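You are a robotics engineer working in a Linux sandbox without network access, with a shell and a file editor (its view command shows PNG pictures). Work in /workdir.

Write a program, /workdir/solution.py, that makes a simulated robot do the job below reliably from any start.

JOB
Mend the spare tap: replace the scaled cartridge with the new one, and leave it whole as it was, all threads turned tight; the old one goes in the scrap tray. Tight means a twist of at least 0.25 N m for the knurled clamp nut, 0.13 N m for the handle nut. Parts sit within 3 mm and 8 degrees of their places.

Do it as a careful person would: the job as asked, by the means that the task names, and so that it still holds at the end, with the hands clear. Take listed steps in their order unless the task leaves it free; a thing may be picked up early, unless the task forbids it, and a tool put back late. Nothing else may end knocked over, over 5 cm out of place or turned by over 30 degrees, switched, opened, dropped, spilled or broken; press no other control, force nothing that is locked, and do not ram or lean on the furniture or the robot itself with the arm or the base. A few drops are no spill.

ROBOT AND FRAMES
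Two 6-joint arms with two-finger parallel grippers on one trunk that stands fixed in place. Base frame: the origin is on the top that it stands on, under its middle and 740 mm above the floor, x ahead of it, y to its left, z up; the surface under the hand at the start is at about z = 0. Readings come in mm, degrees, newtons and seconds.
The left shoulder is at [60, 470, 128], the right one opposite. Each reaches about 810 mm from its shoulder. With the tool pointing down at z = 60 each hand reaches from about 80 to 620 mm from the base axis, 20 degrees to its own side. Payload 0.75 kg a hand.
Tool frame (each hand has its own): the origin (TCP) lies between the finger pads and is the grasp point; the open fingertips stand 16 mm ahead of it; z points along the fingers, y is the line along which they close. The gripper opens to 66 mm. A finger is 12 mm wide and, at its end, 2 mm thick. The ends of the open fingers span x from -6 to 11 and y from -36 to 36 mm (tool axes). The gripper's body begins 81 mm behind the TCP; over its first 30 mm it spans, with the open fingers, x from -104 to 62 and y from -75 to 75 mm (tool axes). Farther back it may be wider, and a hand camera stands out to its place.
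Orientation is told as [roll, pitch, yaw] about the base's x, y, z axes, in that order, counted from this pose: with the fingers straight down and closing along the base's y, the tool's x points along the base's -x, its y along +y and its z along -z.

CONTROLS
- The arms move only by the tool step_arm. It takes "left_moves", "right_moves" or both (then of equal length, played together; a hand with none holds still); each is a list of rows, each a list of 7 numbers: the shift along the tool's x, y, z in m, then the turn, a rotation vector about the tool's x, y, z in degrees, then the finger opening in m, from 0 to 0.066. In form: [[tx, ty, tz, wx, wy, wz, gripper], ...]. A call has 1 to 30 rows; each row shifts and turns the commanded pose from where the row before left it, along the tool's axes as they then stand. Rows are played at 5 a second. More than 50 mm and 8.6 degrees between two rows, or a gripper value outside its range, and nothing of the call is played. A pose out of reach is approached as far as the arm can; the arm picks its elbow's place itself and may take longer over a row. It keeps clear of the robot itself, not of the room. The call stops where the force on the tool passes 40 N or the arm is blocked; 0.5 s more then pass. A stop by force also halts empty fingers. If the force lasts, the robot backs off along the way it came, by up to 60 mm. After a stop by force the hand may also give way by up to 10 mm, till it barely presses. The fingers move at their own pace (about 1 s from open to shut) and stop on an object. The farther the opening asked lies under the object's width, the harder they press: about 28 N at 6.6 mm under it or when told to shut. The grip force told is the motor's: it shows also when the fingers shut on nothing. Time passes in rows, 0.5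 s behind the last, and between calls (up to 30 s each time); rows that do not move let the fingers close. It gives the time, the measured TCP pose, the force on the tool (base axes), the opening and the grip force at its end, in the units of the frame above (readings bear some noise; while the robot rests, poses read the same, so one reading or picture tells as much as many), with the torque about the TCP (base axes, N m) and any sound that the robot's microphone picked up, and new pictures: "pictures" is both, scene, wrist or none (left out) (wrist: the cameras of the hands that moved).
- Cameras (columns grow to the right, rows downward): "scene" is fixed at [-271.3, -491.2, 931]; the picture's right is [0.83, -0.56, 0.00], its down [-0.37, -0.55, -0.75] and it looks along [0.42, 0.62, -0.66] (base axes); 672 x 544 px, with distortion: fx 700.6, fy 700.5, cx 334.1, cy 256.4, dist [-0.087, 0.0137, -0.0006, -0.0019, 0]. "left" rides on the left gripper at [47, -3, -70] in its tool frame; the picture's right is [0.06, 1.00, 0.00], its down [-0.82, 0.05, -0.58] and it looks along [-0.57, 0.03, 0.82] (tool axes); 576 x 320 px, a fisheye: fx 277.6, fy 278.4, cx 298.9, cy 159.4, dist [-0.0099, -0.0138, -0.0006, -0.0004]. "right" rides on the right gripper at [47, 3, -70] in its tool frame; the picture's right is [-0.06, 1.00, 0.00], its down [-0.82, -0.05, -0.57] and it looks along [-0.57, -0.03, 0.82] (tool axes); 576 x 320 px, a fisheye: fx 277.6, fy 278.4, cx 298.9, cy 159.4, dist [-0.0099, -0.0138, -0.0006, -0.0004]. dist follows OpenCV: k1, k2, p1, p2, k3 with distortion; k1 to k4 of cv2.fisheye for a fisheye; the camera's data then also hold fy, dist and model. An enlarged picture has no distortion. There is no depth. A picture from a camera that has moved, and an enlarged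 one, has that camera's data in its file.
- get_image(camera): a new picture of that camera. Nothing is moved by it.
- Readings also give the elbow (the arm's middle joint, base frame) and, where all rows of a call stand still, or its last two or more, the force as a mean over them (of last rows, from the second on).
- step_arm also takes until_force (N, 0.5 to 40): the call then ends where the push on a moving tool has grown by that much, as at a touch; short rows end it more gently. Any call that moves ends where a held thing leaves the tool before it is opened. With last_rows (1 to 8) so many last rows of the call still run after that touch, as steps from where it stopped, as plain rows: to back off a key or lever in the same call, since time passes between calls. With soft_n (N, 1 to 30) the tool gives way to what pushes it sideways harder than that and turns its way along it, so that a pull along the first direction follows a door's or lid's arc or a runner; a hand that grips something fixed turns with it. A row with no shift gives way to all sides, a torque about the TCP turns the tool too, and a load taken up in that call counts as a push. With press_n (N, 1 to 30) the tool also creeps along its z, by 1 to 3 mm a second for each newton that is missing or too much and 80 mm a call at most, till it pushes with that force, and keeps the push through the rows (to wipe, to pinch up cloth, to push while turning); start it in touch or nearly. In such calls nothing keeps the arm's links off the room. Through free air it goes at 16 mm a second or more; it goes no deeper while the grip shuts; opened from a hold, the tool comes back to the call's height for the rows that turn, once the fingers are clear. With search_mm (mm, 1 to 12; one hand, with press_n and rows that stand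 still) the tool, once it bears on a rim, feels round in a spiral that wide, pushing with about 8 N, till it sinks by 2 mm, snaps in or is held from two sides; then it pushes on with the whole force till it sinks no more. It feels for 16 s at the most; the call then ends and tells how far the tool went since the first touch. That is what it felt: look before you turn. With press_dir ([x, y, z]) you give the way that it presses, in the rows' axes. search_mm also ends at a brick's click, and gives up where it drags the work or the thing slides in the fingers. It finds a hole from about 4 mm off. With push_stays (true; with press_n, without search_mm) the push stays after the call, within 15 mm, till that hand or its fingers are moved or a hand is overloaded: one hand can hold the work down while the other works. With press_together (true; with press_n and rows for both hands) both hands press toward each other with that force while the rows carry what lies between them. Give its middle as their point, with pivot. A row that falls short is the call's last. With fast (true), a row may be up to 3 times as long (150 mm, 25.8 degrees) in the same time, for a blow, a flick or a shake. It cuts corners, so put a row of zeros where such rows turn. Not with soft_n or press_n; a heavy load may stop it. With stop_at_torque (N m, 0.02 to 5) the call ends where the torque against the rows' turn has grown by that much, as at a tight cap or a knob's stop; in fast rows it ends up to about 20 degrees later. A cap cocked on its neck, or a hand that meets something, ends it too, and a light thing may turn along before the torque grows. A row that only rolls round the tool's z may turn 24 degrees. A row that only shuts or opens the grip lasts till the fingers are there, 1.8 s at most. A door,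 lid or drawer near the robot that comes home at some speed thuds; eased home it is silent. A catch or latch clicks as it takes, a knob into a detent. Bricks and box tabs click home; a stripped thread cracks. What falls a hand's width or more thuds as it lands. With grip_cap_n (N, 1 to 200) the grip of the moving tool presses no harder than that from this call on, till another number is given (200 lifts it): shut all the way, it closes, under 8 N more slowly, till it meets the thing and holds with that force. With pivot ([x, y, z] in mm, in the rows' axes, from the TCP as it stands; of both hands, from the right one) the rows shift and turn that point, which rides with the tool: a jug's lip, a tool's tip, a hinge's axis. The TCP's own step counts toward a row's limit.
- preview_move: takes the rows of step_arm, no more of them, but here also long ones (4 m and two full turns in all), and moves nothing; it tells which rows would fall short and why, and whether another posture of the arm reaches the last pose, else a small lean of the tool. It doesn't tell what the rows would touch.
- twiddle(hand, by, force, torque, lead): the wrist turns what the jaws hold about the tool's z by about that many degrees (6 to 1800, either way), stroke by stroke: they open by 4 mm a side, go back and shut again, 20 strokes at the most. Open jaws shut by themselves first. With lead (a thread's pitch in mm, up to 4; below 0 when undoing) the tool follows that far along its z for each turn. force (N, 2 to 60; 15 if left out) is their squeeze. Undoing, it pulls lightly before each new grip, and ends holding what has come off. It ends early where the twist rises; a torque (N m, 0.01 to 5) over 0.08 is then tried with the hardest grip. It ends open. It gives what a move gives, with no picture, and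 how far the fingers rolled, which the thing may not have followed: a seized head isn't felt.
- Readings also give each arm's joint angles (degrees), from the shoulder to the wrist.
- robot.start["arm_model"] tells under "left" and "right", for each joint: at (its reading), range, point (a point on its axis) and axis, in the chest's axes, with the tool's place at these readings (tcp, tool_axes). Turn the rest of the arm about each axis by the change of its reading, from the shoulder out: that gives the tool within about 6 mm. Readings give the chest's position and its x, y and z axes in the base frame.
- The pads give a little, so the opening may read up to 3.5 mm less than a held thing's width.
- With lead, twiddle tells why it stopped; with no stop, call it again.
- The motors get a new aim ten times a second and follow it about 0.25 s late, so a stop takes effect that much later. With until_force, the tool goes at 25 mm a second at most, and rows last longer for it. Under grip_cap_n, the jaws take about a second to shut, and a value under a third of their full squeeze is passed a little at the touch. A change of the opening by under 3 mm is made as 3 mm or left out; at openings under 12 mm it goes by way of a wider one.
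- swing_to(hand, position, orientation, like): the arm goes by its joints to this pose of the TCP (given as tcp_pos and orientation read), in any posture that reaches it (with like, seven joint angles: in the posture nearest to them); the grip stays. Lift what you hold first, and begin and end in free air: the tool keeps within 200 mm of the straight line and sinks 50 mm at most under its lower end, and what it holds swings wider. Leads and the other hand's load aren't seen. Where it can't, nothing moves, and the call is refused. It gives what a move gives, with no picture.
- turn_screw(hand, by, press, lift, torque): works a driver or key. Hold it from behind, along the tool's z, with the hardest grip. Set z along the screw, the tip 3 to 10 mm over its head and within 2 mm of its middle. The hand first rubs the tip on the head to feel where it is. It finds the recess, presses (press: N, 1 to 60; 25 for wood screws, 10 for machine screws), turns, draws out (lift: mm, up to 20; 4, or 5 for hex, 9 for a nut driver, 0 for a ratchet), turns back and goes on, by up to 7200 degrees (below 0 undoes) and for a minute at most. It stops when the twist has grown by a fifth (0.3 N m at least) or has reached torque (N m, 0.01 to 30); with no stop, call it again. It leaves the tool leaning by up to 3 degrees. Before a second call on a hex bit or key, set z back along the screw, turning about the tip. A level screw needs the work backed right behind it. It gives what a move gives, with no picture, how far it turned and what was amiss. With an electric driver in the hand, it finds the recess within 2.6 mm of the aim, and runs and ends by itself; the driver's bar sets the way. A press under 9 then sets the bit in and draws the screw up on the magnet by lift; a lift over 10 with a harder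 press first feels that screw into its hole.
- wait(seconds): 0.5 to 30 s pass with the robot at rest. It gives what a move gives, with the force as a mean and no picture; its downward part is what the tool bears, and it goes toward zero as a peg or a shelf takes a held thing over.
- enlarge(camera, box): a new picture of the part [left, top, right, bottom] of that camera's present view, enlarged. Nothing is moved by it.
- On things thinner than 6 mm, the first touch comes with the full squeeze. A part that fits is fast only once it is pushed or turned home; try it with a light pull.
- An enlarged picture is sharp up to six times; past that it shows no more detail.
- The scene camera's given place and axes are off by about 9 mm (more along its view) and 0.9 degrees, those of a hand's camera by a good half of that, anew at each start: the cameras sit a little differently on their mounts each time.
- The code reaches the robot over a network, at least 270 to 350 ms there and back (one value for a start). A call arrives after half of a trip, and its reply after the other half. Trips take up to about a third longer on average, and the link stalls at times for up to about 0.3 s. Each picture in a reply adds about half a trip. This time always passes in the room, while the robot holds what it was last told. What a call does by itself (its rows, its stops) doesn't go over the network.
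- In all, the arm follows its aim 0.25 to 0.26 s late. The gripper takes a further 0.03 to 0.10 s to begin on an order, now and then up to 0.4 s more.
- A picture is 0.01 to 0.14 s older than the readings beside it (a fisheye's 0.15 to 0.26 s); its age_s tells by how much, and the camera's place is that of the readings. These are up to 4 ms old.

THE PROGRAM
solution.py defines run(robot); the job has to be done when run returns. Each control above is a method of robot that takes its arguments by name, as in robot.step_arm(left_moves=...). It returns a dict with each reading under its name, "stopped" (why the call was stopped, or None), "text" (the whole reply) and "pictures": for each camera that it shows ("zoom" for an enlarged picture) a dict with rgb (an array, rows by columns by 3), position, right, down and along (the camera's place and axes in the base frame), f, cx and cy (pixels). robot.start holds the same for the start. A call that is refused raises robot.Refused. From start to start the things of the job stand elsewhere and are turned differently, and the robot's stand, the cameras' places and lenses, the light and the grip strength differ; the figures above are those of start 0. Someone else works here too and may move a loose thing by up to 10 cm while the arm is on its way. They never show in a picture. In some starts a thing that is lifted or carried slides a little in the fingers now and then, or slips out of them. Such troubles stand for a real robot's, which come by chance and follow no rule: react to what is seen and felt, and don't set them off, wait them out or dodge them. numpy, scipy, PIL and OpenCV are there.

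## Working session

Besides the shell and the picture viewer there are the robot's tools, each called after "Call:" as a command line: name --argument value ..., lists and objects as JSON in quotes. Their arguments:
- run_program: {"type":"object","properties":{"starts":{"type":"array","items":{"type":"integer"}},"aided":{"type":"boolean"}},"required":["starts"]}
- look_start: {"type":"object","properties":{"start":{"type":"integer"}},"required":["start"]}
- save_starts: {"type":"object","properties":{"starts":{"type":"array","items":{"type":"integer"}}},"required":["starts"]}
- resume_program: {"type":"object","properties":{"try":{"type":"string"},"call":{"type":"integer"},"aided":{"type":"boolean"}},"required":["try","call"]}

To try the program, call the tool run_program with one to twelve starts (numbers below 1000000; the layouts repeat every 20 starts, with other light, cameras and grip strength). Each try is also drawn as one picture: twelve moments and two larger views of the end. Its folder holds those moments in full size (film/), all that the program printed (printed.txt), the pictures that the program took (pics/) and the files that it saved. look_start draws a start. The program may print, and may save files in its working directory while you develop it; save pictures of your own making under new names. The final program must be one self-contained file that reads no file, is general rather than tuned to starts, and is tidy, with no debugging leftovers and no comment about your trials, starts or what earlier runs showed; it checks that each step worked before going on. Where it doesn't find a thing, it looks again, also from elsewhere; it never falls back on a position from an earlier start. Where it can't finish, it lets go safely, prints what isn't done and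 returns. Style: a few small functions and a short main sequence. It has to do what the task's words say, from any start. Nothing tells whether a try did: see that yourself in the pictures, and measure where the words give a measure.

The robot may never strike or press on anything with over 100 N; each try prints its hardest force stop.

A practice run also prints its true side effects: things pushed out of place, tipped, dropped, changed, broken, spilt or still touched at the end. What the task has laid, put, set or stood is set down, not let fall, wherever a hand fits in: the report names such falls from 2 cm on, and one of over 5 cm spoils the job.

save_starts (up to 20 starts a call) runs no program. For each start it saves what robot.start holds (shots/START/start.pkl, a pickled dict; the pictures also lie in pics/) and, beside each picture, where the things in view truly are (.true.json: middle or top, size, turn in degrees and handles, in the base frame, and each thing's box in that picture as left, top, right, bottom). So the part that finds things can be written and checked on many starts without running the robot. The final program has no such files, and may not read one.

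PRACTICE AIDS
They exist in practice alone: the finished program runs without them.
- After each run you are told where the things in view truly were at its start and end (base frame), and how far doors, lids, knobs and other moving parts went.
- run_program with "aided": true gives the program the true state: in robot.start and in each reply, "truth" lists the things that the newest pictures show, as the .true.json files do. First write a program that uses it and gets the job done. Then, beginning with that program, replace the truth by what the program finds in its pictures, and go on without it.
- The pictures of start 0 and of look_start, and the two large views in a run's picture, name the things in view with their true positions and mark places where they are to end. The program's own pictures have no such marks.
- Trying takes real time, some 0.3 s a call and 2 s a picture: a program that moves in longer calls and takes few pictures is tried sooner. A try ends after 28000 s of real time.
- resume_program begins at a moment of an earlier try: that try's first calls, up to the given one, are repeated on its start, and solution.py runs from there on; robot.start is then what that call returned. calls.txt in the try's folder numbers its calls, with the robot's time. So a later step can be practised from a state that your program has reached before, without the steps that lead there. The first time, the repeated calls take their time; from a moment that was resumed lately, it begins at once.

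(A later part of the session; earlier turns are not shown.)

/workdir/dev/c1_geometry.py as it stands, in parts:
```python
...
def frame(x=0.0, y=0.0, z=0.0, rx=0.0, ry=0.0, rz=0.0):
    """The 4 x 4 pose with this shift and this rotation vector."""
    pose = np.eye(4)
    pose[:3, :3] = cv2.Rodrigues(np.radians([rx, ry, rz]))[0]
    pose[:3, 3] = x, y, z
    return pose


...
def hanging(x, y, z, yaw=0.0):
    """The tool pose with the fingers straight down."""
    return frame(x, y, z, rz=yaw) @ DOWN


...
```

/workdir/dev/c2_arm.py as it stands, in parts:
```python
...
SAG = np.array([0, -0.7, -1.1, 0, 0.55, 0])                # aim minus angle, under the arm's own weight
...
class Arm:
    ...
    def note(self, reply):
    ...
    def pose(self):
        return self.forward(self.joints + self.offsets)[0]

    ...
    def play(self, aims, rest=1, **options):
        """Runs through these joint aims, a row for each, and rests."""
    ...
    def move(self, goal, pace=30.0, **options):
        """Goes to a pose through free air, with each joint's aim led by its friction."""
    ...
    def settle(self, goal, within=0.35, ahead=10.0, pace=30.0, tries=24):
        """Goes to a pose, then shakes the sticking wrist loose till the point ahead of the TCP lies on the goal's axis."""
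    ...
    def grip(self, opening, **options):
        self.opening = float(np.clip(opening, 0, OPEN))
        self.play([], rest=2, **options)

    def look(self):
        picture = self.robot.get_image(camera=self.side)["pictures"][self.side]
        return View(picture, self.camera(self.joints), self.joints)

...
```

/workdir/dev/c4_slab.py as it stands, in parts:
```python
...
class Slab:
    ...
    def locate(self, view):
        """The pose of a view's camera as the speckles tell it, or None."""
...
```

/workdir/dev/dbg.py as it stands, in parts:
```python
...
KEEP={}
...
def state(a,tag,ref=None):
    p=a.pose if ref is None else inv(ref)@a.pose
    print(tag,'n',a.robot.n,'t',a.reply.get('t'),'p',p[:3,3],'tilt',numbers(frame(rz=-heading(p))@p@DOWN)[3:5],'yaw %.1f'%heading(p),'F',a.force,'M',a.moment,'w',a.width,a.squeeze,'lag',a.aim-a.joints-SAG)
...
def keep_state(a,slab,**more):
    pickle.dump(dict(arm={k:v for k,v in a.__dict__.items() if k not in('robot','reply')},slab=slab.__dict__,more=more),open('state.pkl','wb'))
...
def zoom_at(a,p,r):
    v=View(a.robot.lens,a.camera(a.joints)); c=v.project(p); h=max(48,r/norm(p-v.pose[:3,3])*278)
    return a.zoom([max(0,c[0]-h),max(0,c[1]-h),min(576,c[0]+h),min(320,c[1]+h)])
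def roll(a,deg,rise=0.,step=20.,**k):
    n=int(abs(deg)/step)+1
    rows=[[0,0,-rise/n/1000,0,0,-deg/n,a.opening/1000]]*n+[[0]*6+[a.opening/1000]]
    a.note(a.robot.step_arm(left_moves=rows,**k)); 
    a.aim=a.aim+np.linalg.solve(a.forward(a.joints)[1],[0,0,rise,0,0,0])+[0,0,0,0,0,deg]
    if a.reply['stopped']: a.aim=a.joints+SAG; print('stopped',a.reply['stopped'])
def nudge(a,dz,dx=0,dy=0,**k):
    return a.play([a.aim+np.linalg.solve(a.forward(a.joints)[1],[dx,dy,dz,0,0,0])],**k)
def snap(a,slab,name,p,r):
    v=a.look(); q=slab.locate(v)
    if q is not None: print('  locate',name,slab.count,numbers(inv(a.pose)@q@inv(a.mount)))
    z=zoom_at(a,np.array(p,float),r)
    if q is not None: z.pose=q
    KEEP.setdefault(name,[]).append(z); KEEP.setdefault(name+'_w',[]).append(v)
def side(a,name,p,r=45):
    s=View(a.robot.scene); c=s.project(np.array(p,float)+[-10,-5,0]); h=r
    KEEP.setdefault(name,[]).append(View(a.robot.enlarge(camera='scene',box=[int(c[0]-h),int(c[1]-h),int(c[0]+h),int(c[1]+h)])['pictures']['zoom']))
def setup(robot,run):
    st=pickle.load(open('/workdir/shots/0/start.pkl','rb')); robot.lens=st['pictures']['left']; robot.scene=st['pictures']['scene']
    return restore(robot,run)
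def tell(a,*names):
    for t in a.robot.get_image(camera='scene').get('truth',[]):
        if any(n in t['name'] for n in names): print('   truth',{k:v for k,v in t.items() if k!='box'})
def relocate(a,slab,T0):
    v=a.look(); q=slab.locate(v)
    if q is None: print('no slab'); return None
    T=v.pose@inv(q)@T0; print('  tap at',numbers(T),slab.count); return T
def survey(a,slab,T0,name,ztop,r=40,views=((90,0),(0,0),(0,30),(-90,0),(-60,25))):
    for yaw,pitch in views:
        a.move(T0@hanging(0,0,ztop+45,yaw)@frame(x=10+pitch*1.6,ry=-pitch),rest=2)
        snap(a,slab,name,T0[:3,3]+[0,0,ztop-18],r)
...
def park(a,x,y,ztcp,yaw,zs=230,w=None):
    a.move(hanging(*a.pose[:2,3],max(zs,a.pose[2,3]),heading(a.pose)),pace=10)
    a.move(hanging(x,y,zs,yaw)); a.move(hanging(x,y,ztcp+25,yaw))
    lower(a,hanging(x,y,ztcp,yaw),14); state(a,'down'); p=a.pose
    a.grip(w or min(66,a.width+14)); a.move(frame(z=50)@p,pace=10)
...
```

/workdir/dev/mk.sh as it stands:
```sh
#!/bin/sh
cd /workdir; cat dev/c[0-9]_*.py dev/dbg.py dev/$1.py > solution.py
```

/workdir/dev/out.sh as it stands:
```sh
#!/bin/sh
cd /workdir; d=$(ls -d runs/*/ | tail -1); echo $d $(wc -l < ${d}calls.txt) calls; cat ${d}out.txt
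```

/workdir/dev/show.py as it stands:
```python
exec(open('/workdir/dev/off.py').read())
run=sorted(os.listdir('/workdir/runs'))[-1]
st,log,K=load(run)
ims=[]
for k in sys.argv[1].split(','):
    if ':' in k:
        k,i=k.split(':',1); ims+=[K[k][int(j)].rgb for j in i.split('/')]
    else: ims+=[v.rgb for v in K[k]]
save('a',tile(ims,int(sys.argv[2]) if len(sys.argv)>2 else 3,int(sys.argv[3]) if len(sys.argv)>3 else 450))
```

View /workdir/runs/014_start0/film.png

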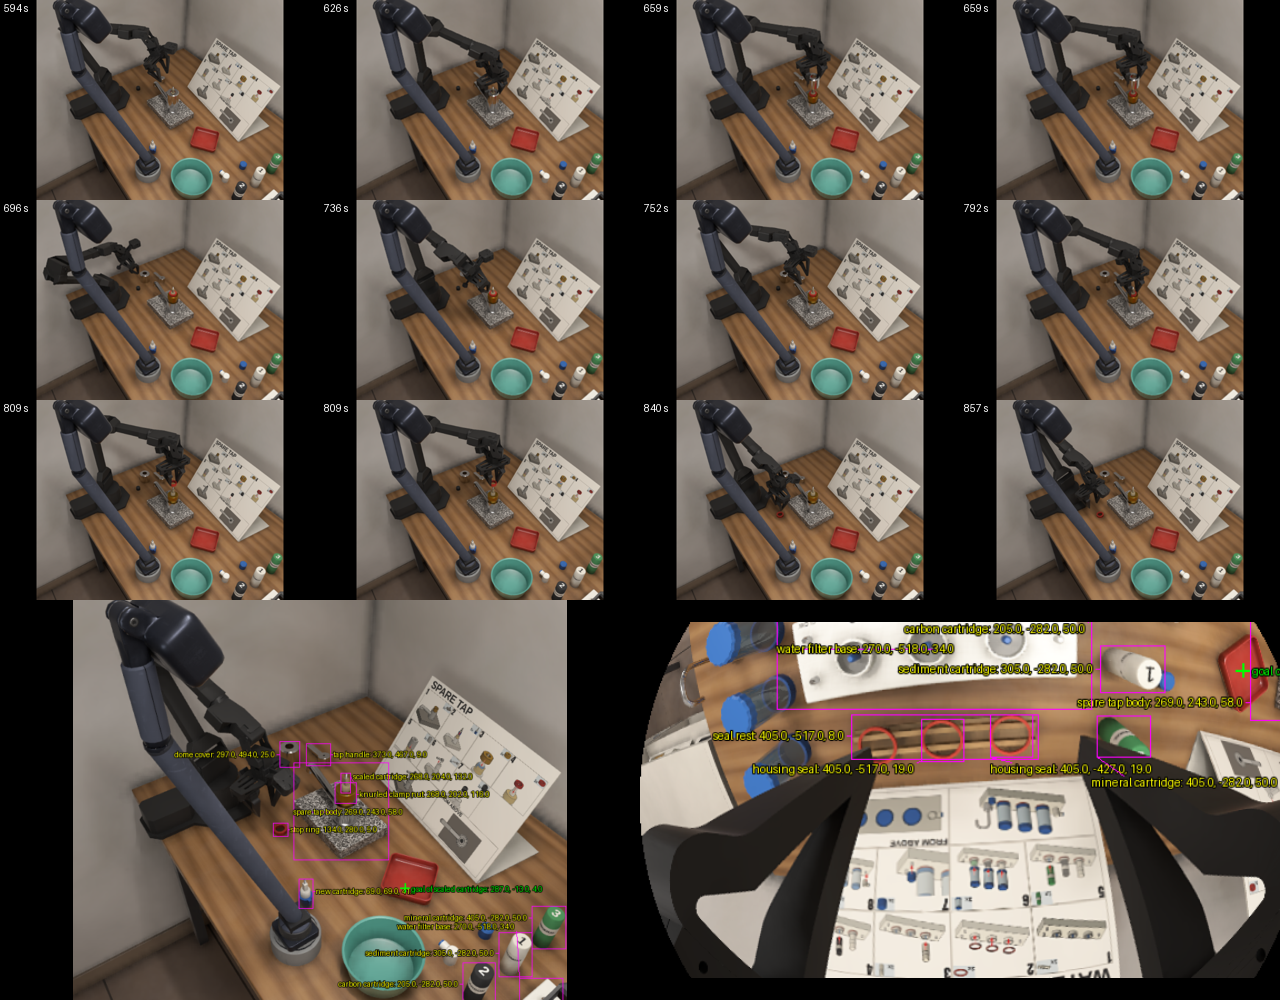

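```bash
cd /workdir; tail -12 runs/014_start0/calls.txt | cut -c1-150
cat > dev/e11.py <<'E'
def main(robot):
    a,slab,more=setup(robot,'013_start0'); T0=more['T']; a.aim=a.joints+SAG+[0,-.3,-.3,0,.3,0]; a.opening=46
    a.move(hanging(160,250,120,0)); a.move(hanging(170,210,230,0)); a.grip(66)
    survey(a,slab,T0,'B',160); side(a,'S',T0[:3,3]+[0,0,130],48)
    a.move(T0@hanging(0,0,200,0),rest=2)
    T=relocate(a,slab,T0); a.grip(60)
    a.settle(T@hanging(0,0,170,0),pace=10)
    print(a.settle(T@hanging(0,0,126,0),pace=10),a.tries); state(a,'at',T); snap(a,slab,'H',T[:3,3]+[0,0,125],40)
    keep_state(a,slab,T=T0)
    print('n',robot.n)
    for k in range(3):
        r=robot.twiddle(hand='left',by=-360,force=28,lead=-1.5); print(r['text']); a.note(r); a.aim=a.joints+SAG; state(a,'tw',T); tell(a,'clamp','body')
    relocate(a,slab,T0)
E
sh dev/mk.sh e11
```

```text
473 831.6 s step_arm
474 833.1 s step_arm
475 834.6 s step_arm
476 836.9 s step_arm
477 839.3 s step_arm
478 839.7 s get_image
479 841.4 s step_arm
480 841.8 s enlarge
481 847.6 s step_arm
482 848.0 s enlarge
483 855.2 s step_arm
484 857.0 s step_arm
```

Call:
resume_program --try "014_start0" --call 477 --aided true

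```text
start 0: the program ran to its end; ended at 1120 s after 52 calls; force stops 0; side effects: none; picture: runs/015_start0/film.png
truly, at the start (base frame, mm): new cartridge middle [69.0, 69.0, 41.0], turned -1.0 degrees; tap handle middle [270.0, 237.0, 154.0], turned -180.0 degrees; dome cover middle [270.0, 202.0, 117.0], turned 180.0 degrees; handle nut middle [270.0, 203.0, 174.0], turned -180.0 degrees; scrap top [287.0, -13.0, 4.0], turned 125.0 degrees; water filter base middle [270.0, -518.0, 34.0], turned -90.0 degrees; housing seal middle [405.0, -427.0, 19.0], turned -90.0 degrees; housing seal middle [405.0, -517.0, 19.0], turned -90.0 degrees; sediment cartridge middle [305.0, -282.0, 50.0], turned -90.0 degrees; seal rest middle [405.0, -517.0, 8.0], turned -90.0 degrees; carbon cartridge middle [205.0, -282.0, 50.0], turned -90.0 degrees; mineral cartridge middle [405.0, -282.0, 50.0], turned -90.0 degrees; housing seal middle [405.0, -607.0, 19.0], turned -90.0 degrees; spare tap body middle [270.0, 243.0, 58.0], turned 180.0 degrees; leaflet middle [576.0, -517.0, 133.0], turned -90.0 degrees; flow knob middle [325.0, -203.0, 13.0], turned -90.0 degrees
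truly, at the end (base frame, mm): new cartridge middle [69.0, 69.0, 41.0], turned -1.0 degrees; stop ring middle [134.0, 280.0, 5.0], turned 90.0 degrees; tap handle middle [373.0, 467.0, 9.0], turned 177.0 degrees; knurled clamp nut middle [268.0, 202.0, 121.0], turned 157.0 degrees; dome cover middle [297.0, 494.0, 25.0], turned -179.0 degrees; handle nut middle [226.0, 450.0, 9.0], turned -57.0 degrees; scaled cartridge middle [268.0, 204.0, 133.0], turned 179.0 degrees; scrap top [287.0, -13.0, 4.0], turned 125.0 degrees; spare tap body middle [269.0, 243.0, 58.0], turned 179.0 degrees; scrap tray middle [287.0, -13.0, 11.0], turned 125.0 degrees; leaflet middle [524.0, 92.0, 133.0], turned -97.0 degrees; water filter base middle [270.0, -518.0, 34.0], turned -90.0 degrees; housing seal middle [405.0, -427.0, 19.0], turned -90.0 degrees; housing seal middle [405.0, -517.0, 19.0], turned -90.0 degrees; sediment cartridge middle [305.0, -282.0, 50.0], turned -90.0 degrees; seal rest middle [405.0, -517.0, 8.0], turned -90.0 degrees
```

```bash
cd /workdir; sh dev/out.sh; python3 dev/show.py H,S,B 4 400
```

```text
runs/015_start0/ 529 calls
  locate B 373 [-0.73 -2.22 -0.3   0.02  0.04 -1.01]
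  locate B 335 [-1.87  0.3   0.1  -0.04 -0.15 -0.99]
  locate B 147 [-0.96  0.5   1.6  -0.46 -0.2  -0.86]
  locate B 260 [ 0.72  1.72 -0.3   0.    0.02 -0.98]
  locate B 138 [-0.68  0.89 -0.31 -0.43 -0.21 -0.91]
  tap at [277.82 207.85  -0.24  -0.07   0.07  -1.02] 308
[ 0.34  0.17 -0.54  0.27 -0.36  0.52] 9
at n 43 t 910.9 p [ -0.4    0.22 126.54] tilt [-0.26 -0.36] yaw -0.5 F [ 0.8  0.3 -0.5] M [ 0.12  0.07 -0.03] w 60.0 0.0 lag [ 0.23  0.33 -0.12 -0.41 -0.06  0.48]
  locate H 183 [-2.62  0.76 -0.31 -0.06 -0.08 -1.09]
n 45
  # 46 twiddle ['fingers rolled: -341.0', 'strokes: 5']
t: 988.2
left_tcp_pos: [268.8, 206.3, 124.9]
left_orientation: [2.6, -0.2, 96.8]
left_contact_force: [0.6, -0.1, 0.4]
left_mean force: [0.44, -0.17, 0.47]
left_moment: [0.0, 0.07, 0.01]
left_grip_width: 66.0
left_grip_force: 0.1
left_joint angles: [50.4, 0.1, 0.0, 110.0, 2.2, 71.4, 146.5]
left_elbow: [98.2, 424.1, 428.0]
right_tcp_pos: [300.9, -470.3, 325.0]
right_orientation: [0.0, 0.7, 0.1]
right_contact_force: [-0.4, -0.2, -0.4]
right_mean force: [-0.02, 0.01, 0.04]
right_moment: [0.03, 0.02, 0.0]
right_grip_width: 66.0
right_grip_force: 0.0
right_joint angles: [-0.1, -19.1, 0.0, 90.8, 0.0, 108.9, -0.2]
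right_elbow: [18.2, -470.1, 430.9]
chest position: [0.1, 0.0, 128.0]
chest axes: [[1.0, 0.0, 0.0], [0.0, 1.0, 0.0], [0.0, 0.0, 1.0]]
fingers rolled: -341.0
strokes: 5
tw n 46 t 988.2 p [  0.42  -2.07 122.98] tilt [-0.06 -0.02] yaw 98.4 F [ 0.6 -0.1  0.4] M [0.   0.07 0.01] w 66.0 0.1 lag [ 0.  0.  0.  0. -0.  0.]
   truth {'name': 'knurled clamp nut', 'centre': [268.0, 202.0, 118.0], 'size': [46.0, 46.0, 21.0], 'yaw': 158.0, 'tilt': 0, 'foot_top_z': [107.0, 128.0]}
   truth {'name': 'spare tap body', 'centre': [269.0, 243.0, 58.0], 'size': [140.0, 241.0, 116.0], 'yaw': 179.0, 'tilt': 0, 'foot_top_z': [0.0, 116.0]}
  # 48 twiddle ['fingers rolled: -360.0', 'strokes: 3']
t: 1045.2
left_tcp_pos: [267.8, 210.1, 129.7]
left_orientation: [3.9, -0.1, 95.9]
left_contact_force: [1.5, -0.7, 0.0]
left_mean force: [1.07, -1.22, 0.47]
left_moment: [0.13, 0.06, -0.04]
left_grip_width: 65.8
left_grip_force: 0.0
left_joint angles: [49.5, -0.4, 0.0, 109.8, 3.3, 72.9, 144.3]
left_elbow: [97.0, 425.8, 428.1]
right_tcp_pos: [300.9, -470.3, 325.0]
right_orientation: [0.0, 0.7, 0.1]
right_contact_force: [-0.1, -0.1, 0.5]
right_mean force: [-0.03, 0.0, 0.09]
right_moment: [0.01, -0.01, 0.01]
right_grip_width: 66.0
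right_grip_force: 0.1
right_joint angles: [-0.1, -19.1, 0.0, 90.8, 0.0, 108.9, -0.2]
right_elbow: [18.2, -470.1, 430.9]
chest position: [0.1, 0.0, 128.0]
chest axes: [[1.0, 0.0, 0.0], [0.0, 1.0, 0.0], [0.0, 0.0, 1.0]]
fingers rolled: -360.0
strokes: 3
tw n 48 t 1045.2 p [ -0.59   1.94 127.58] tilt [ 1.21 -0.04] yaw 97.5 F [ 1.5 -0.7  0. ] M [ 0.13  0.06 -0.04] w 65.8 0.0 lag [ 0. -0.  0.  0. -0.  0.]
   truth {'name': 'knurled clamp nut', 'centre': [268.0, 202.0, 119.0], 'size': [46.0, 46.0, 21.0], 'yaw': 157.0, 'tilt': 0, 'foot_top_z': [109.0, 130.0]}
   truth {'name': 'spare tap body', 'centre': [269.0, 243.0, 58.0], 'size': [140.0, 241.0, 116.0], 'yaw': 179.0, 'tilt': 0, 'foot_top_z': [0.0, 116.0]}
  # 50 twiddle ['fingers rolled: -360.0', 'strokes: 4']
t: 1119.1
left_tcp_pos: [268.6, 205.3, 123.8]
left_orientation: [3.6, 1.0, 93.3]
left_contact_force: [1.1, -2.4, 1.0]
left_mean force: [2.25, -2.2, 0.93]
left_moment: [-0.01, 0.11, 0.03]
left_grip_width: 66.0
left_grip_force: 0.0
left_joint angles: [49.7, 0.2, 0.0, 110.2, 3.7, 71.0, 141.6]
left_elbow: [98.9, 424.2, 428.0]
right_tcp_pos: [300.9, -470.3, 325.0]
right_orientation: [0.0, 0.7, 0.1]
right_contact_force: [0.6, 0.3, -0.1]
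right_mean force: [0.3, -0.03, -0.14]
right_moment: [-0.01, 0.01, 0.0]
right_grip_width: 66.0
right_grip_force: 0.0
right_joint angles: [-0.1, -19.1, 0.0, 90.8, 0.0, 108.9, -0.2]
right_elbow: [18.2, -470.1, 430.9]
chest position: [0.1, 0.0, 128.0]
chest axes: [[1.0, 0.0, 0.0], [0.0, 1.0, 0.0], [0.0, 0.0, 1.0]]
fingers rolled: -360.0
strokes: 4
tw n 50 t 1119.1 p [  0.22  -2.88 121.73] tilt [0.94 0.96] yaw 94.8 F [ 1.1 -2.4  1. ] M [-0.01  0.11  0.03] w 66.0 0.0 lag [ 0.  0.  0.  0. -0.  0.]
   truth {'name': 'knurled clamp nut', 'centre': [268.0, 202.0, 121.0], 'size': [46.0, 46.0, 21.0], 'yaw': 157.0, 'tilt': 0, 'foot_top_z': [110.0, 131.0]}
   truth {'name': 'spare tap body', 'centre': [269.0, 243.0, 58.0], 'size': [140.0, 241.0, 116.0], 'yaw': 179.0, 'tilt': 0, 'foot_top_z': [0.0, 116.0]}
  tap at [276.94 206.94  -0.5   -0.02   0.07  -1.03] 177
```

View /workdir/tmp/a.png

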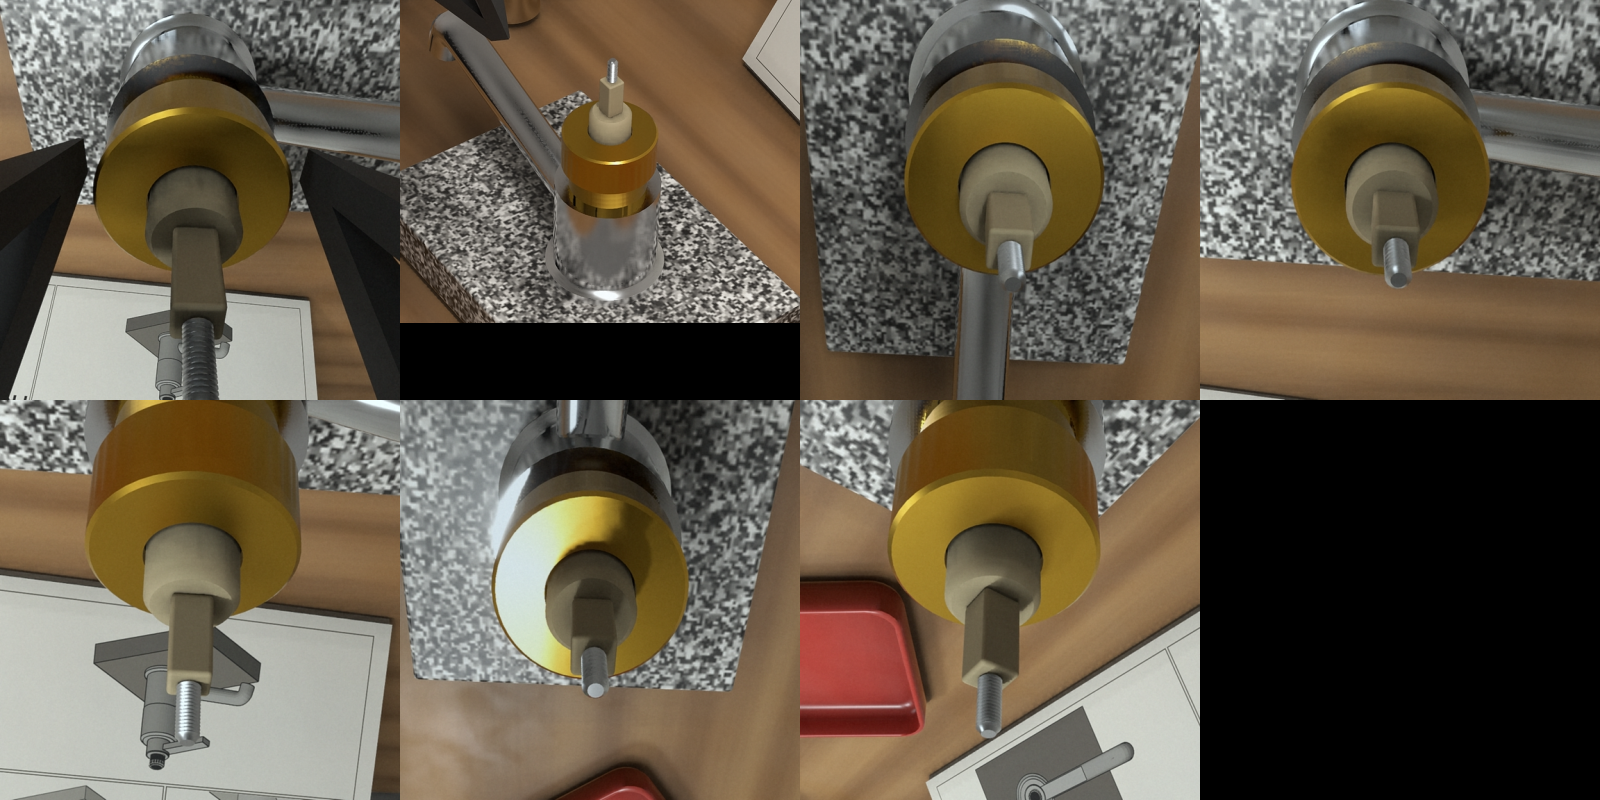

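```bash
cd /workdir
cat > dev/e12.py <<'E'
def rel(a,slab):
    q=slab.locate(a.look())
    return None if q is None else (q@inv(a.mount))[:3,3]
def main(robot):
    a,slab,more=setup(robot,'015_start0'); T0=more['T']; a.aim=a.joints+SAG; a.opening=66
    T=relocate(a,slab,T0); z=130.5
    for s in range(4):
        a.grip(58)
        a.move(T@hanging(0,0,z,-40)); a.move(T@hanging(0,0,z,-170))
        print(a.settle(T@hanging(0,0,z,-170),pace=10),a.tries)
        a.grip(0); state(a,'grip',T)
        for k in range(2):
            roll(a,90,0.375); state(a,'roll',T)
        tell(a,'clamp'); p0=a.pose; r0=rel(a,slab); aim=a.aim.copy()
        for k in range(7):
            nudge(a,1.5,rest=2); r=rel(a,slab); print('pull',k,'dz read %.2f'%(a.pose[2,3]-p0[2,3]),'slab',r-r0,a.force)
            if a.force[2]<-13: break
        else:
            print('free'); break
        a.play([aim],rest=2); z+=0.75
    else: return
    for k in range(8): nudge(a,2,rest=2); state(a,'lift',T)
    a.move(T@hanging(0,0,205,10),pace=8); snap(a,slab,'H',T[:3,3]+[0,0,195],40); side(a,'S',T[:3,3]+[0,0,150],55); tell(a,'clamp','body')
    a.move(hanging(330,400,215,0)); 
    park(a,300,420,21,0,zs=215,w=62); tell(a,'clamp')
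    a.move(hanging(300,420,240,0)); a.grip(66)
    survey(a,slab,T0,'B',150,views=((90,0),(0,0),(0,30),(-90,0),(-90,25))); side(a,'S',T[:3,3]+[0,0,130],48); tell(a,'cart')
    keep_state(a,slab,T=T0)
E
sh dev/mk.sh e12
```

```text
(no output)
```

Call:
resume_program --try "015_start0" --call 529 --aided true

```text
start 0: the program ran to its end; ended at 1250 s after 79 calls; force stops 0; side effects: none; picture: runs/016_start0/film.png
truly, at the start (base frame, mm): new cartridge middle [69.0, 69.0, 41.0], turned -1.0 degrees; tap handle middle [270.0, 237.0, 154.0], turned -180.0 degrees; dome cover middle [270.0, 202.0, 117.0], turned 180.0 degrees; handle nut middle [270.0, 203.0, 174.0], turned -180.0 degrees; scrap top [287.0, -13.0, 4.0], turned 125.0 degrees; water filter base middle [270.0, -518.0, 34.0], turned -90.0 degrees; housing seal middle [405.0, -427.0, 19.0], turned -90.0 degrees; housing seal middle [405.0, -517.0, 19.0], turned -90.0 degrees; sediment cartridge middle [305.0, -282.0, 50.0], turned -90.0 degrees; seal rest middle [405.0, -517.0, 8.0], turned -90.0 degrees; carbon cartridge middle [205.0, -282.0, 50.0], turned -90.0 degrees; mineral cartridge middle [405.0, -282.0, 50.0], turned -90.0 degrees; housing seal middle [405.0, -607.0, 19.0], turned -90.0 degrees; spare tap body middle [270.0, 243.0, 58.0], turned 180.0 degrees; leaflet middle [576.0, -517.0, 133.0], turned -90.0 degrees; flow knob middle [325.0, -203.0, 13.0], turned -90.0 degrees
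truly, at the end (base frame, mm): new cartridge middle [69.0, 69.0, 41.0], turned -1.0 degrees; stop ring middle [134.0, 280.0, 5.0], turned 90.0 degrees; tap handle middle [373.0, 467.0, 9.0], turned 177.0 degrees; knurled clamp nut middle [298.0, 412.0, 11.0], turned -33.0 degrees; dome cover middle [296.0, 495.0, 25.0], turned 180.0 degrees; handle nut middle [226.0, 450.0, 9.0], turned -57.0 degrees; scaled cartridge middle [267.0, 203.0, 133.0], turned -179.0 degrees; scrap top [287.0, -13.0, 4.0], turned 125.0 degrees; spare tap body middle [266.0, 242.0, 58.0], turned -180.0 degrees; water filter base middle [270.0, -518.0, 34.0], turned -90.0 degrees; leaflet middle [524.0, 92.0, 133.0], turned -97.0 degrees; housing seal middle [405.0, -427.0, 19.0], turned -90.0 degrees; housing seal middle [405.0, -517.0, 19.0], turned -90.0 degrees; scrap tray middle [287.0, -13.0, 11.0], turned 125.0 degrees; sediment cartridge middle [305.0, -282.0, 50.0], turned -90.0 degrees; seal rest middle [405.0, -517.0, 8.0], turned -90.0 degrees
```

```bash
cd /workdir; sh dev/out.sh; python3 dev/show.py H,S,B 4 400
```

```text
runs/016_start0/ 608 calls
  tap at [276.98 207.02  -0.4    0.06   0.06  -1.12] 174
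[ 0.04 -0.34  0.68  0.04 -0.15  0.2 ] 2
grip n 9 t 1139.8 p [ -0.08  -0.18 129.84] tilt [ 0.08 -0.06] yaw -169.8 F [ 1.  -1.6  3.8] M [0.26 0.22 0.  ] w 45.8 27.7 lag [-0.01  0.32  0.2  -0.14  0.03 -0.28]
roll n 10 t 1141.9 p [  0.82  -0.36 129.87] tilt [ 0.14 -0.26] yaw -80.3 F [ 0.4 -1.2 -0.4] M [-0.11 -0.12 -0.03] w 45.8 27.1 lag [ 0.04  0.31  0.14 -0.07  0.29  0.26]
roll n 11 t 1144.0 p [  1.21   0.48 130.15] tilt [-0.06 -0.04] yaw 9.9 F [ 0.6 -2.3 -1.1] M [-0.17 -0.14 -0.03] w 45.8 27.7 lag [ 0.19  0.24  0.21 -0.12  0.09  0.22]
   truth {'name': 'knurled clamp nut', 'centre': [268.0, 202.0, 121.0], 'size': [46.0, 46.0, 21.0], 'yaw': -23.0, 'tilt': 0, 'foot_top_z': [110.0, 132.0]}
pull 0 dz read 0.10 slab [0.06 0.04 0.17] [ 0.8 -0.4 -2.9]
pull 1 dz read 0.70 slab [0.06 0.02 0.66] [ 1.1 -2.5 -3.1]
pull 2 dz read 1.18 slab [0.11 0.01 1.56] [ 1.8 -1.8 -3.5]
pull 3 dz read 1.86 slab [-0.1   0.18  2.27] [ 1.7 -0.8 -7.9]
pull 4 dz read 2.85 slab [-0.11  0.15  3.07] [ 2.4 -3.9 -7.6]
pull 5 dz read 4.04 slab [-0.13  0.06  4.38] [ 2.1 -1.3 -6.5]
pull 6 dz read 5.60 slab [-0.7   0.69  5.64] [ 0.4 -0.8 -3.4]
free
lift n 28 t 1164.9 p [ -0.13   1.78 136.32] tilt [0.95 0.52] yaw 10.1 F [-0.7  1.2 -3.6] M [-0.14 -0.12  0.04] w 45.8 27.8 lag [ 0.15 -0.52 -0.15 -0.12  0.06  0.03]
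lift n 29 t 1166.3 p [  0.18   2.   138.2 ] tilt [1.05 0.62] yaw 10.2 F [-1.8  2.  -4.2] M [-0.11 -0.11 -0.02] w 45.8 28.0 lag [ 0.23 -0.62 -0.06 -0.15 -0.07  0.02]
lift n 30 t 1167.8 p [ -0.12   2.41 138.88] tilt [1.16 0.72] yaw 10.2 F [-0.4  0.  -5.1] M [-0.12 -0.12 -0.01] w 45.8 28.2 lag [ 0.25 -0.69 -0.24 -0.18  0.04  0.06]
lift n 31 t 1169.3 p [ -0.2    2.31 140.26] tilt [1.26 0.81] yaw 10.3 F [-0.2 -0.9 -5.9] M [-0.09 -0.12 -0.05] w 45.8 27.6 lag [ 0.25 -0.82 -0.22 -0.22  0.    0.08]
lift n 32 t 1170.8 p [ -0.4    2.5  141.65] tilt [1.36 0.81] yaw 10.3 F [ 0.9 -2.8 -6.1] M [-0.11 -0.1   0.02] w 45.8 27.5 lag [ 0.21 -0.86 -0.3  -0.17  0.03  0.03]
lift n 33 t 1172.3 p [ -0.69   2.9  143.13] tilt [1.56 0.9 ] yaw 10.3 F [ 0.5  0.1 -5.9] M [-0.11 -0.12  0.01] w 45.8 27.5 lag [ 0.21 -0.93 -0.31 -0.15 -0.1   0.03]
lift n 34 t 1173.8 p [ -1.39   3.7  144.72] tilt [1.57 1.  ] yaw 10.3 F [ 0.4 -0.3 -5.2] M [-0.14 -0.12 -0.01] w 45.8 27.7 lag [ 0.25 -0.8  -0.56 -0.23 -0.04  0.1 ]
lift n 35 t 1175.2 p [ -1.38   3.59 146.72] tilt [1.67 0.99] yaw 10.3 F [ 0.1 -0.7 -5.6] M [-0.16 -0.14  0.01] w 45.8 28.1 lag [ 0.21 -0.87 -0.48 -0.18 -0.13  0.05]
  locate H 262 [-1.98 -0.35 -0.18  0.   -0.14 -0.97]
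   truth {'name': 'knurled clamp nut', 'centre': [265.0, 204.0, 193.0], 'size': [46.0, 46.0, 21.0], 'yaw': -23.0, 'tilt': 1, 'foot_top_z': [182.0, 203.0]}
   truth {'name': 'spare tap body', 'centre': [269.0, 243.0, 58.0], 'size': [140.0, 241.0, 116.0], 'yaw': 179.0, 'tilt': 0, 'foot_top_z': [0.0, 116.0]}
   lower z 27.2 cmd 25.6 [2.6 2.  0.2]
   lower z 27.3 cmd 24.1 [1.4 2.4 2.7]
   lower z 26.9 cmd 22.6 [-0.7  2.   4.6]
   lower z 25.8 cmd 21.1 [1.4 1.6 5.7]
   lower z 24.3 cmd 19.6 [2.9 1.4 4.5]
   lower z 23.8 cmd 18.1 [2.5 1.9 5.2]
   lower z 22.4 cmd 16.6 [3.6 0.3 5. ]
   lower z 20.9 cmd 15.1 [4.2 0.1 4.2]
   lower z 19.9 cmd 13.6 [3.4 0.2 5.6]
   lower z 18.4 cmd 12.1 [5.7 0.5 9.6]
down n 57 t 1208.5 p [304.96 415.82  18.42] tilt [-0.33 -0.99] yaw -0.1 F [5.7 0.5 9.6] M [-0.07  0.72  0.27] w 45.8 27.7 lag [-0.49  0.36  0.63 -0.05 -0.5  -0.52]
   truth {'name': 'knurled clamp nut', 'centre': [298.0, 412.0, 11.0], 'size': [46.0, 46.0, 21.0], 'yaw': -33.0, 'tilt': 0, 'foot_top_z': [0.0, 21.0]}
  locate B 384 [-1.35 -4.44 -0.31  0.01 -0.01  0.35]
  locate B 349 [-3.9   1.04  0.06  0.   -0.06  0.4 ]
  locate B 153 [-2.7   2.34  2.48  0.18 -0.18  0.33]
  locate B 290 [ 1.19  4.17 -0.36  0.06  0.08  0.34]
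  locate B 170 [ 0.65  4.84 -1.53  0.14 -0.24  0.36]
   truth {'name': 'new cartridge', 'centre': [69.0, 69.0, 41.0], 'size': [30.0, 34.0, 81.0], 'yaw': -1.0, 'tilt': 0, 'foot_top_z': [0.0, 81.0]}
   truth {'name': 'scaled cartridge', 'centre': [267.0, 203.0, 133.0], 'size': [30.0, 34.0, 81.0], 'yaw': -179.0, 'tilt': 0, 'foot_top_z': [92.0, 173.0]}
   truth {'name': 'sediment cartridge', 'centre': [305.0, -282.0, 50.0], 'size': [35.0, 35.0, 100.0], 'yaw': -90.0, 'tilt': 0, 'foot_top_z': [0.0, 100.0]}
```

View /workdir/tmp/a.png

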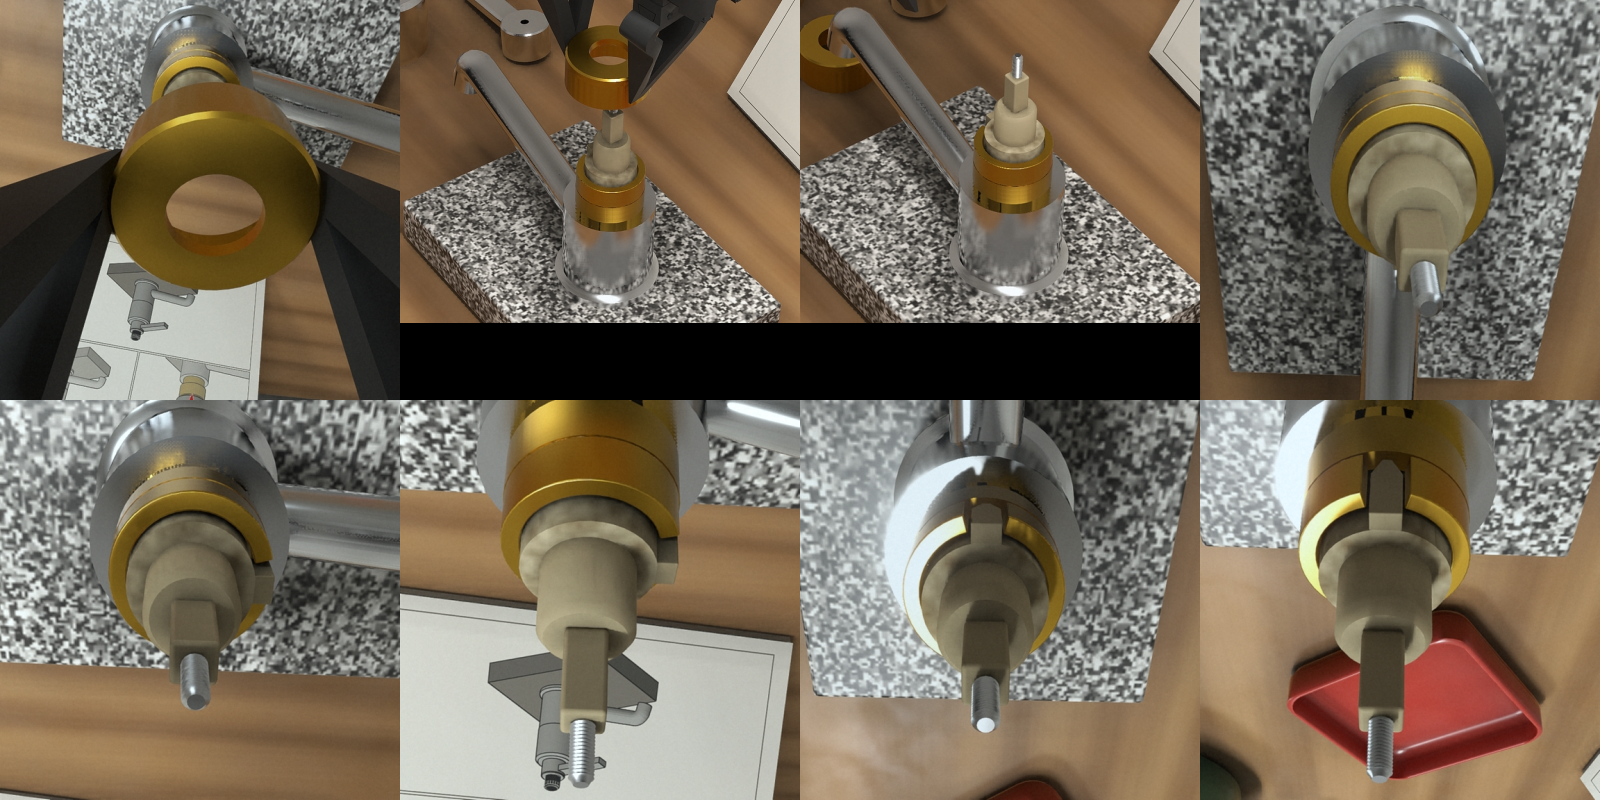

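```bash
cd /workdir
cat > dev/e13.py <<'E'
def main(robot):
    a,slab,more=setup(robot,'016_start0'); T0=more['T']
    a.move(T0@hanging(0,0,205,0),rest=2)
    T=relocate(a,slab,T0); a.grip(40)
    a.settle(T@hanging(0,0,170,0),pace=10)
    print(a.settle(T@hanging(0,0,141.5,0),pace=10),a.tries); state(a,'at',T); snap(a,slab,'H',T[:3,3]+[0,0,135],35)
    a.grip(0); state(a,'grip',T)
    for k in range(1,12):
        a.move(T@hanging(0,0,141.5+3*k,0),pace=2); state(a,'lift',T)
        if a.force[2]<-16: print('heavy'); return
    a.move(T@hanging(0,0,230,0),pace=8); snap(a,slab,'H',T[:3,3]+[0,0,215],45); side(a,'S',T[:3,3]+[0,0,170],60); tell(a,'scaled')
    a.move(hanging(295,-5,230,0)); a.move(hanging(295,-5,90,0),rest=2); KEEP['T']=[a.look()]
    for z in np.arange(62,45,-1.5):
        a.move(hanging(295,-5,z,0),pace=4); state(a,'down')
        if a.force[2]>9: break
    p=a.pose; a.grip(40); a.move(frame(z=60)@p,pace=8); tell(a,'scaled')
    a.move(hanging(295,-5,220,0)); a.grip(66)
    survey(a,slab,T0,'B',120,views=((90,0),(0,0),(0,30),(-90,0),(-90,25),(90,-25))); side(a,'S',T[:3,3]+[0,0,110],48)
    a.move(hanging(200,150,220,-60))
    for x,y,z,yaw in ((85,95,150,-90),(100,80,150,-180),(95,100,150,-135)):
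        a.move(hanging(x,y,z,yaw),rest=2); KEEP.setdefault('N',[]).append(zoom_at(a,np.array([80,70,40.]),55)); KEEP.setdefault('Nw',[]).append(a.look())
    keep_state(a,slab,T=T0)
E
sh dev/mk.sh e13
```

```text
(no output)
```

Call:
resume_program --try "016_start0" --call 608 --aided true

```text
start 0: the program ran to its end; ended at 1308 s after 39 calls; force stops 0; side effects: tp old is still touched; picture: runs/017_start0/film.png
truly, at the start (base frame, mm): new cartridge middle [69.0, 69.0, 41.0], turned -1.0 degrees; tap handle middle [270.0, 237.0, 154.0], turned -180.0 degrees; dome cover middle [270.0, 202.0, 117.0], turned 180.0 degrees; handle nut middle [270.0, 203.0, 174.0], turned -180.0 degrees; scrap top [287.0, -13.0, 4.0], turned 125.0 degrees; water filter base middle [270.0, -518.0, 34.0], turned -90.0 degrees; housing seal middle [405.0, -427.0, 19.0], turned -90.0 degrees; housing seal middle [405.0, -517.0, 19.0], turned -90.0 degrees; sediment cartridge middle [305.0, -282.0, 50.0], turned -90.0 degrees; seal rest middle [405.0, -517.0, 8.0], turned -90.0 degrees; carbon cartridge middle [205.0, -282.0, 50.0], turned -90.0 degrees; mineral cartridge middle [405.0, -282.0, 50.0], turned -90.0 degrees; housing seal middle [405.0, -607.0, 19.0], turned -90.0 degrees; spare tap body middle [270.0, 243.0, 58.0], turned 180.0 degrees; leaflet middle [576.0, -517.0, 133.0], turned -90.0 degrees; flow knob middle [325.0, -203.0, 13.0], turned -90.0 degrees
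truly, at the end (base frame, mm): new cartridge middle [69.0, 69.0, 41.0], turned -1.0 degrees; stop ring middle [134.0, 280.0, 5.0], turned 90.0 degrees; tap handle middle [373.0, 467.0, 9.0], turned 177.0 degrees; knurled clamp nut middle [298.0, 412.0, 11.0], turned -33.0 degrees; dome cover middle [296.0, 495.0, 25.0], turned 180.0 degrees; handle nut middle [226.0, 450.0, 9.0], turned -57.0 degrees; scaled cartridge middle [265.0, 204.0, 223.0], turned -179.0 degrees; scrap top [287.0, -13.0, 4.0], turned 125.0 degrees; spare tap body middle [266.0, 242.0, 58.0], turned -180.0 degrees; water filter base middle [270.0, -518.0, 34.0], turned -90.0 degrees; leaflet middle [524.0, 92.0, 133.0], turned -97.0 degrees; scrap tray middle [287.0, -13.0, 11.0], turned 125.0 degrees; housing seal middle [405.0, -427.0, 19.0], turned -90.0 degrees; housing seal middle [405.0, -517.0, 19.0], turned -90.0 degrees; sediment cartridge middle [305.0, -282.0, 50.0], turned -90.0 degrees; seal rest middle [405.0, -517.0, 8.0], turned -90.0 degrees
```

```bash
cd /workdir; sh dev/out.sh; python3 dev/show.py H,S,B,N,T,Nw:0 4 400
```

```text
runs/017_start0/ 647 calls
  tap at [275.84 207.34  -0.13  -0.06   0.16   0.39] 333
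[-0.17  0.38  0.68 -0.08  0.21  0.01] 4
at n 20 t 1282.5 p [  0.2    0.36 140.82] tilt [0.08 0.21] yaw -0.0 F [-0.7  0.9 -3.7] M [-0.15 -0.1   0.01] w 39.8 0.0 lag [ 0.12 -0.36 -0.28 -0.08  0.02  0.15]
  locate H 218 [-4.42  0.96 -0.47 -0.01 -0.16  0.31]
grip n 23 t 1285.8 p [  0.6   -0.26 142.15] tilt [-0.12  0.01] yaw -0.0 F [ 0.8 -2.   0.2] M [-0.02  0.06  0.05] w 19.7 27.7 lag [ 0.09 -0.24 -0.15 -0.06  0.05  0.11]
lift n 24 t 1287.4 p [  0.71  -0.25 144.23] tilt [-0.12  0.11] yaw 0.0 F [-0.4 -0.6 -4.6] M [-0.16 -0.02  0.  ] w 19.7 28.2 lag [ 0.12 -0.36 -0.21 -0.08  0.1   0.15]
lift n 25 t 1288.9 p [  0.33  -0.63 147.18] tilt [ 0.26 -0.2 ] yaw 0.0 F [ 0.1 -0.1 -5.2] M [-0.17 -0.06  0.01] w 19.7 28.5 lag [-0.09 -0.36 -0.14  0.08  0.05 -0.15]
lift n 26 t 1290.4 p [  0.24  -0.94 151.61] tilt [-0.13 -0.4 ] yaw -0.1 F [ 0.4 -2.8 -2.8] M [ 0.11  0.   -0.01] w 19.7 28.3 lag [-0.12 -0.24 -0.22  0.08  0.1  -0.15]
lift n 27 t 1291.8 p [  0.16  -0.74 154.08] tilt [ 0.07 -0.2 ] yaw -0.0 F [-1.4  0.1 -4.6] M [-0.12 -0.11  0.  ] w 19.7 28.4 lag [-0.12 -0.29 -0.13  0.08  0.05 -0.15]
lift n 28 t 1293.3 p [ -0.02   0.11 156.66] tilt [-0.3 -0.1] yaw -0.1 F [ 0.4 -0.9 -5.2] M [-0.15 -0.22 -0.01] w 19.7 28.1 lag [-0.04 -0.14 -0.3  -0.04  0.1   0.06]
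lift n 29 t 1294.8 p [ -0.2   -0.01 160.84] tilt [-0.12 -0.01] yaw 0.2 F [-1.1  1.1 -4.2] M [-0.11 -0.22 -0.01] w 19.7 27.9 lag [ 0.12  0.36 -0.2  -0.08 -0.04 -0.05]
lift n 30 t 1296.2 p [ -0.28  -0.11 163.51] tilt [-0.    0.18] yaw 0.1 F [-2.2  1.8 -4.5] M [-0.09 -0.18  0.03] w 19.7 28.2 lag [ 0.12  0.35 -0.09 -0.08 -0.1  -0.15]
lift n 31 t 1297.7 p [  0.04  -0.11 166.79] tilt [0.12 0.28] yaw -0.1 F [ 0.5 -0.8 -5.2] M [-0.18 -0.07  0.02] w 19.7 28.1 lag [ 0.12 -0.36  0.11 -0.08 -0.1   0.08]
lift n 32 t 1299.1 p [  0.34   0.18 168.84] tilt [-0.19 -0.02] yaw -0.1 F [ 0.8 -1.4 -3.7] M [-0.01  0.06  0.  ] w 19.7 28.0 lag [ 0.12 -0.26  0.07 -0.08  0.    0.15]
lift n 33 t 1300.8 p [  1.05  -0.54 172.66] tilt [-0.19 -0.12] yaw -0.1 F [-0.1 -0.3 -4.6] M [-0.17 -0.08  0.04] w 19.7 28.4 lag [ 0.12 -0.28 -0.06 -0.08  0.09  0.15]
lift n 34 t 1302.3 p [  0.87  -0.15 175.56] tilt [-0.18 -0.12] yaw -0.1 F [ 1.  -0.3 -5.3] M [-0.15 -0.06  0.  ] w 19.7 27.7 lag [ 0.12 -0.3  -0.16 -0.08  0.1   0.15]
  locate H 307 [-3.26  0.48  0.12 -0.06 -0.13  0.43]
   truth {'name': 'scaled cartridge', 'centre': [265.0, 204.0, 223.0], 'size': [30.0, 34.0, 81.0], 'yaw': -179.0, 'tilt': 1, 'foot_top_z': [182.0, 264.0]}
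Traceback (most recent call last):
  File "solution.py", line 507, in run
    try: main(spy)
         ~~~~^^^^^
  File "solution.py", line 591, in main
    a.move(hanging(295,-5,230,0)); a.move(hanging(295,-5,90,0),rest=2); KEEP['T']=[a.look()]
    ~~~~~~^^^^^^^^^^^^^^^^^^^^^^^
  File "solution.py", line 210, in move
    for joints in self.line(goal, pace):
                  ~~~~~~~~~^^^^^^^^^^^^
  File "solution.py", line 196, in line
    start, end = self.pose, self.solve(goal)
                            ~~~~~~~~~~^^^^^^
  File "solution.py", line 156, in solve
    joints = self.inverse(goal, seed) - self.offsets
             ~~~~~~~~~~~~^^^^^^^^^^^^
  File "solution.py", line 150, in inverse
    raise Trouble("a pose is out of reach")
<run_path>.Trouble: a pose is out of reachTraceback (most recent call last):
  File "/workdir/dev/show.py", line 8, in <module>
    else: ims+=[v.rgb for v in K[k]]
                               ~^^^
KeyError: 'B'
```

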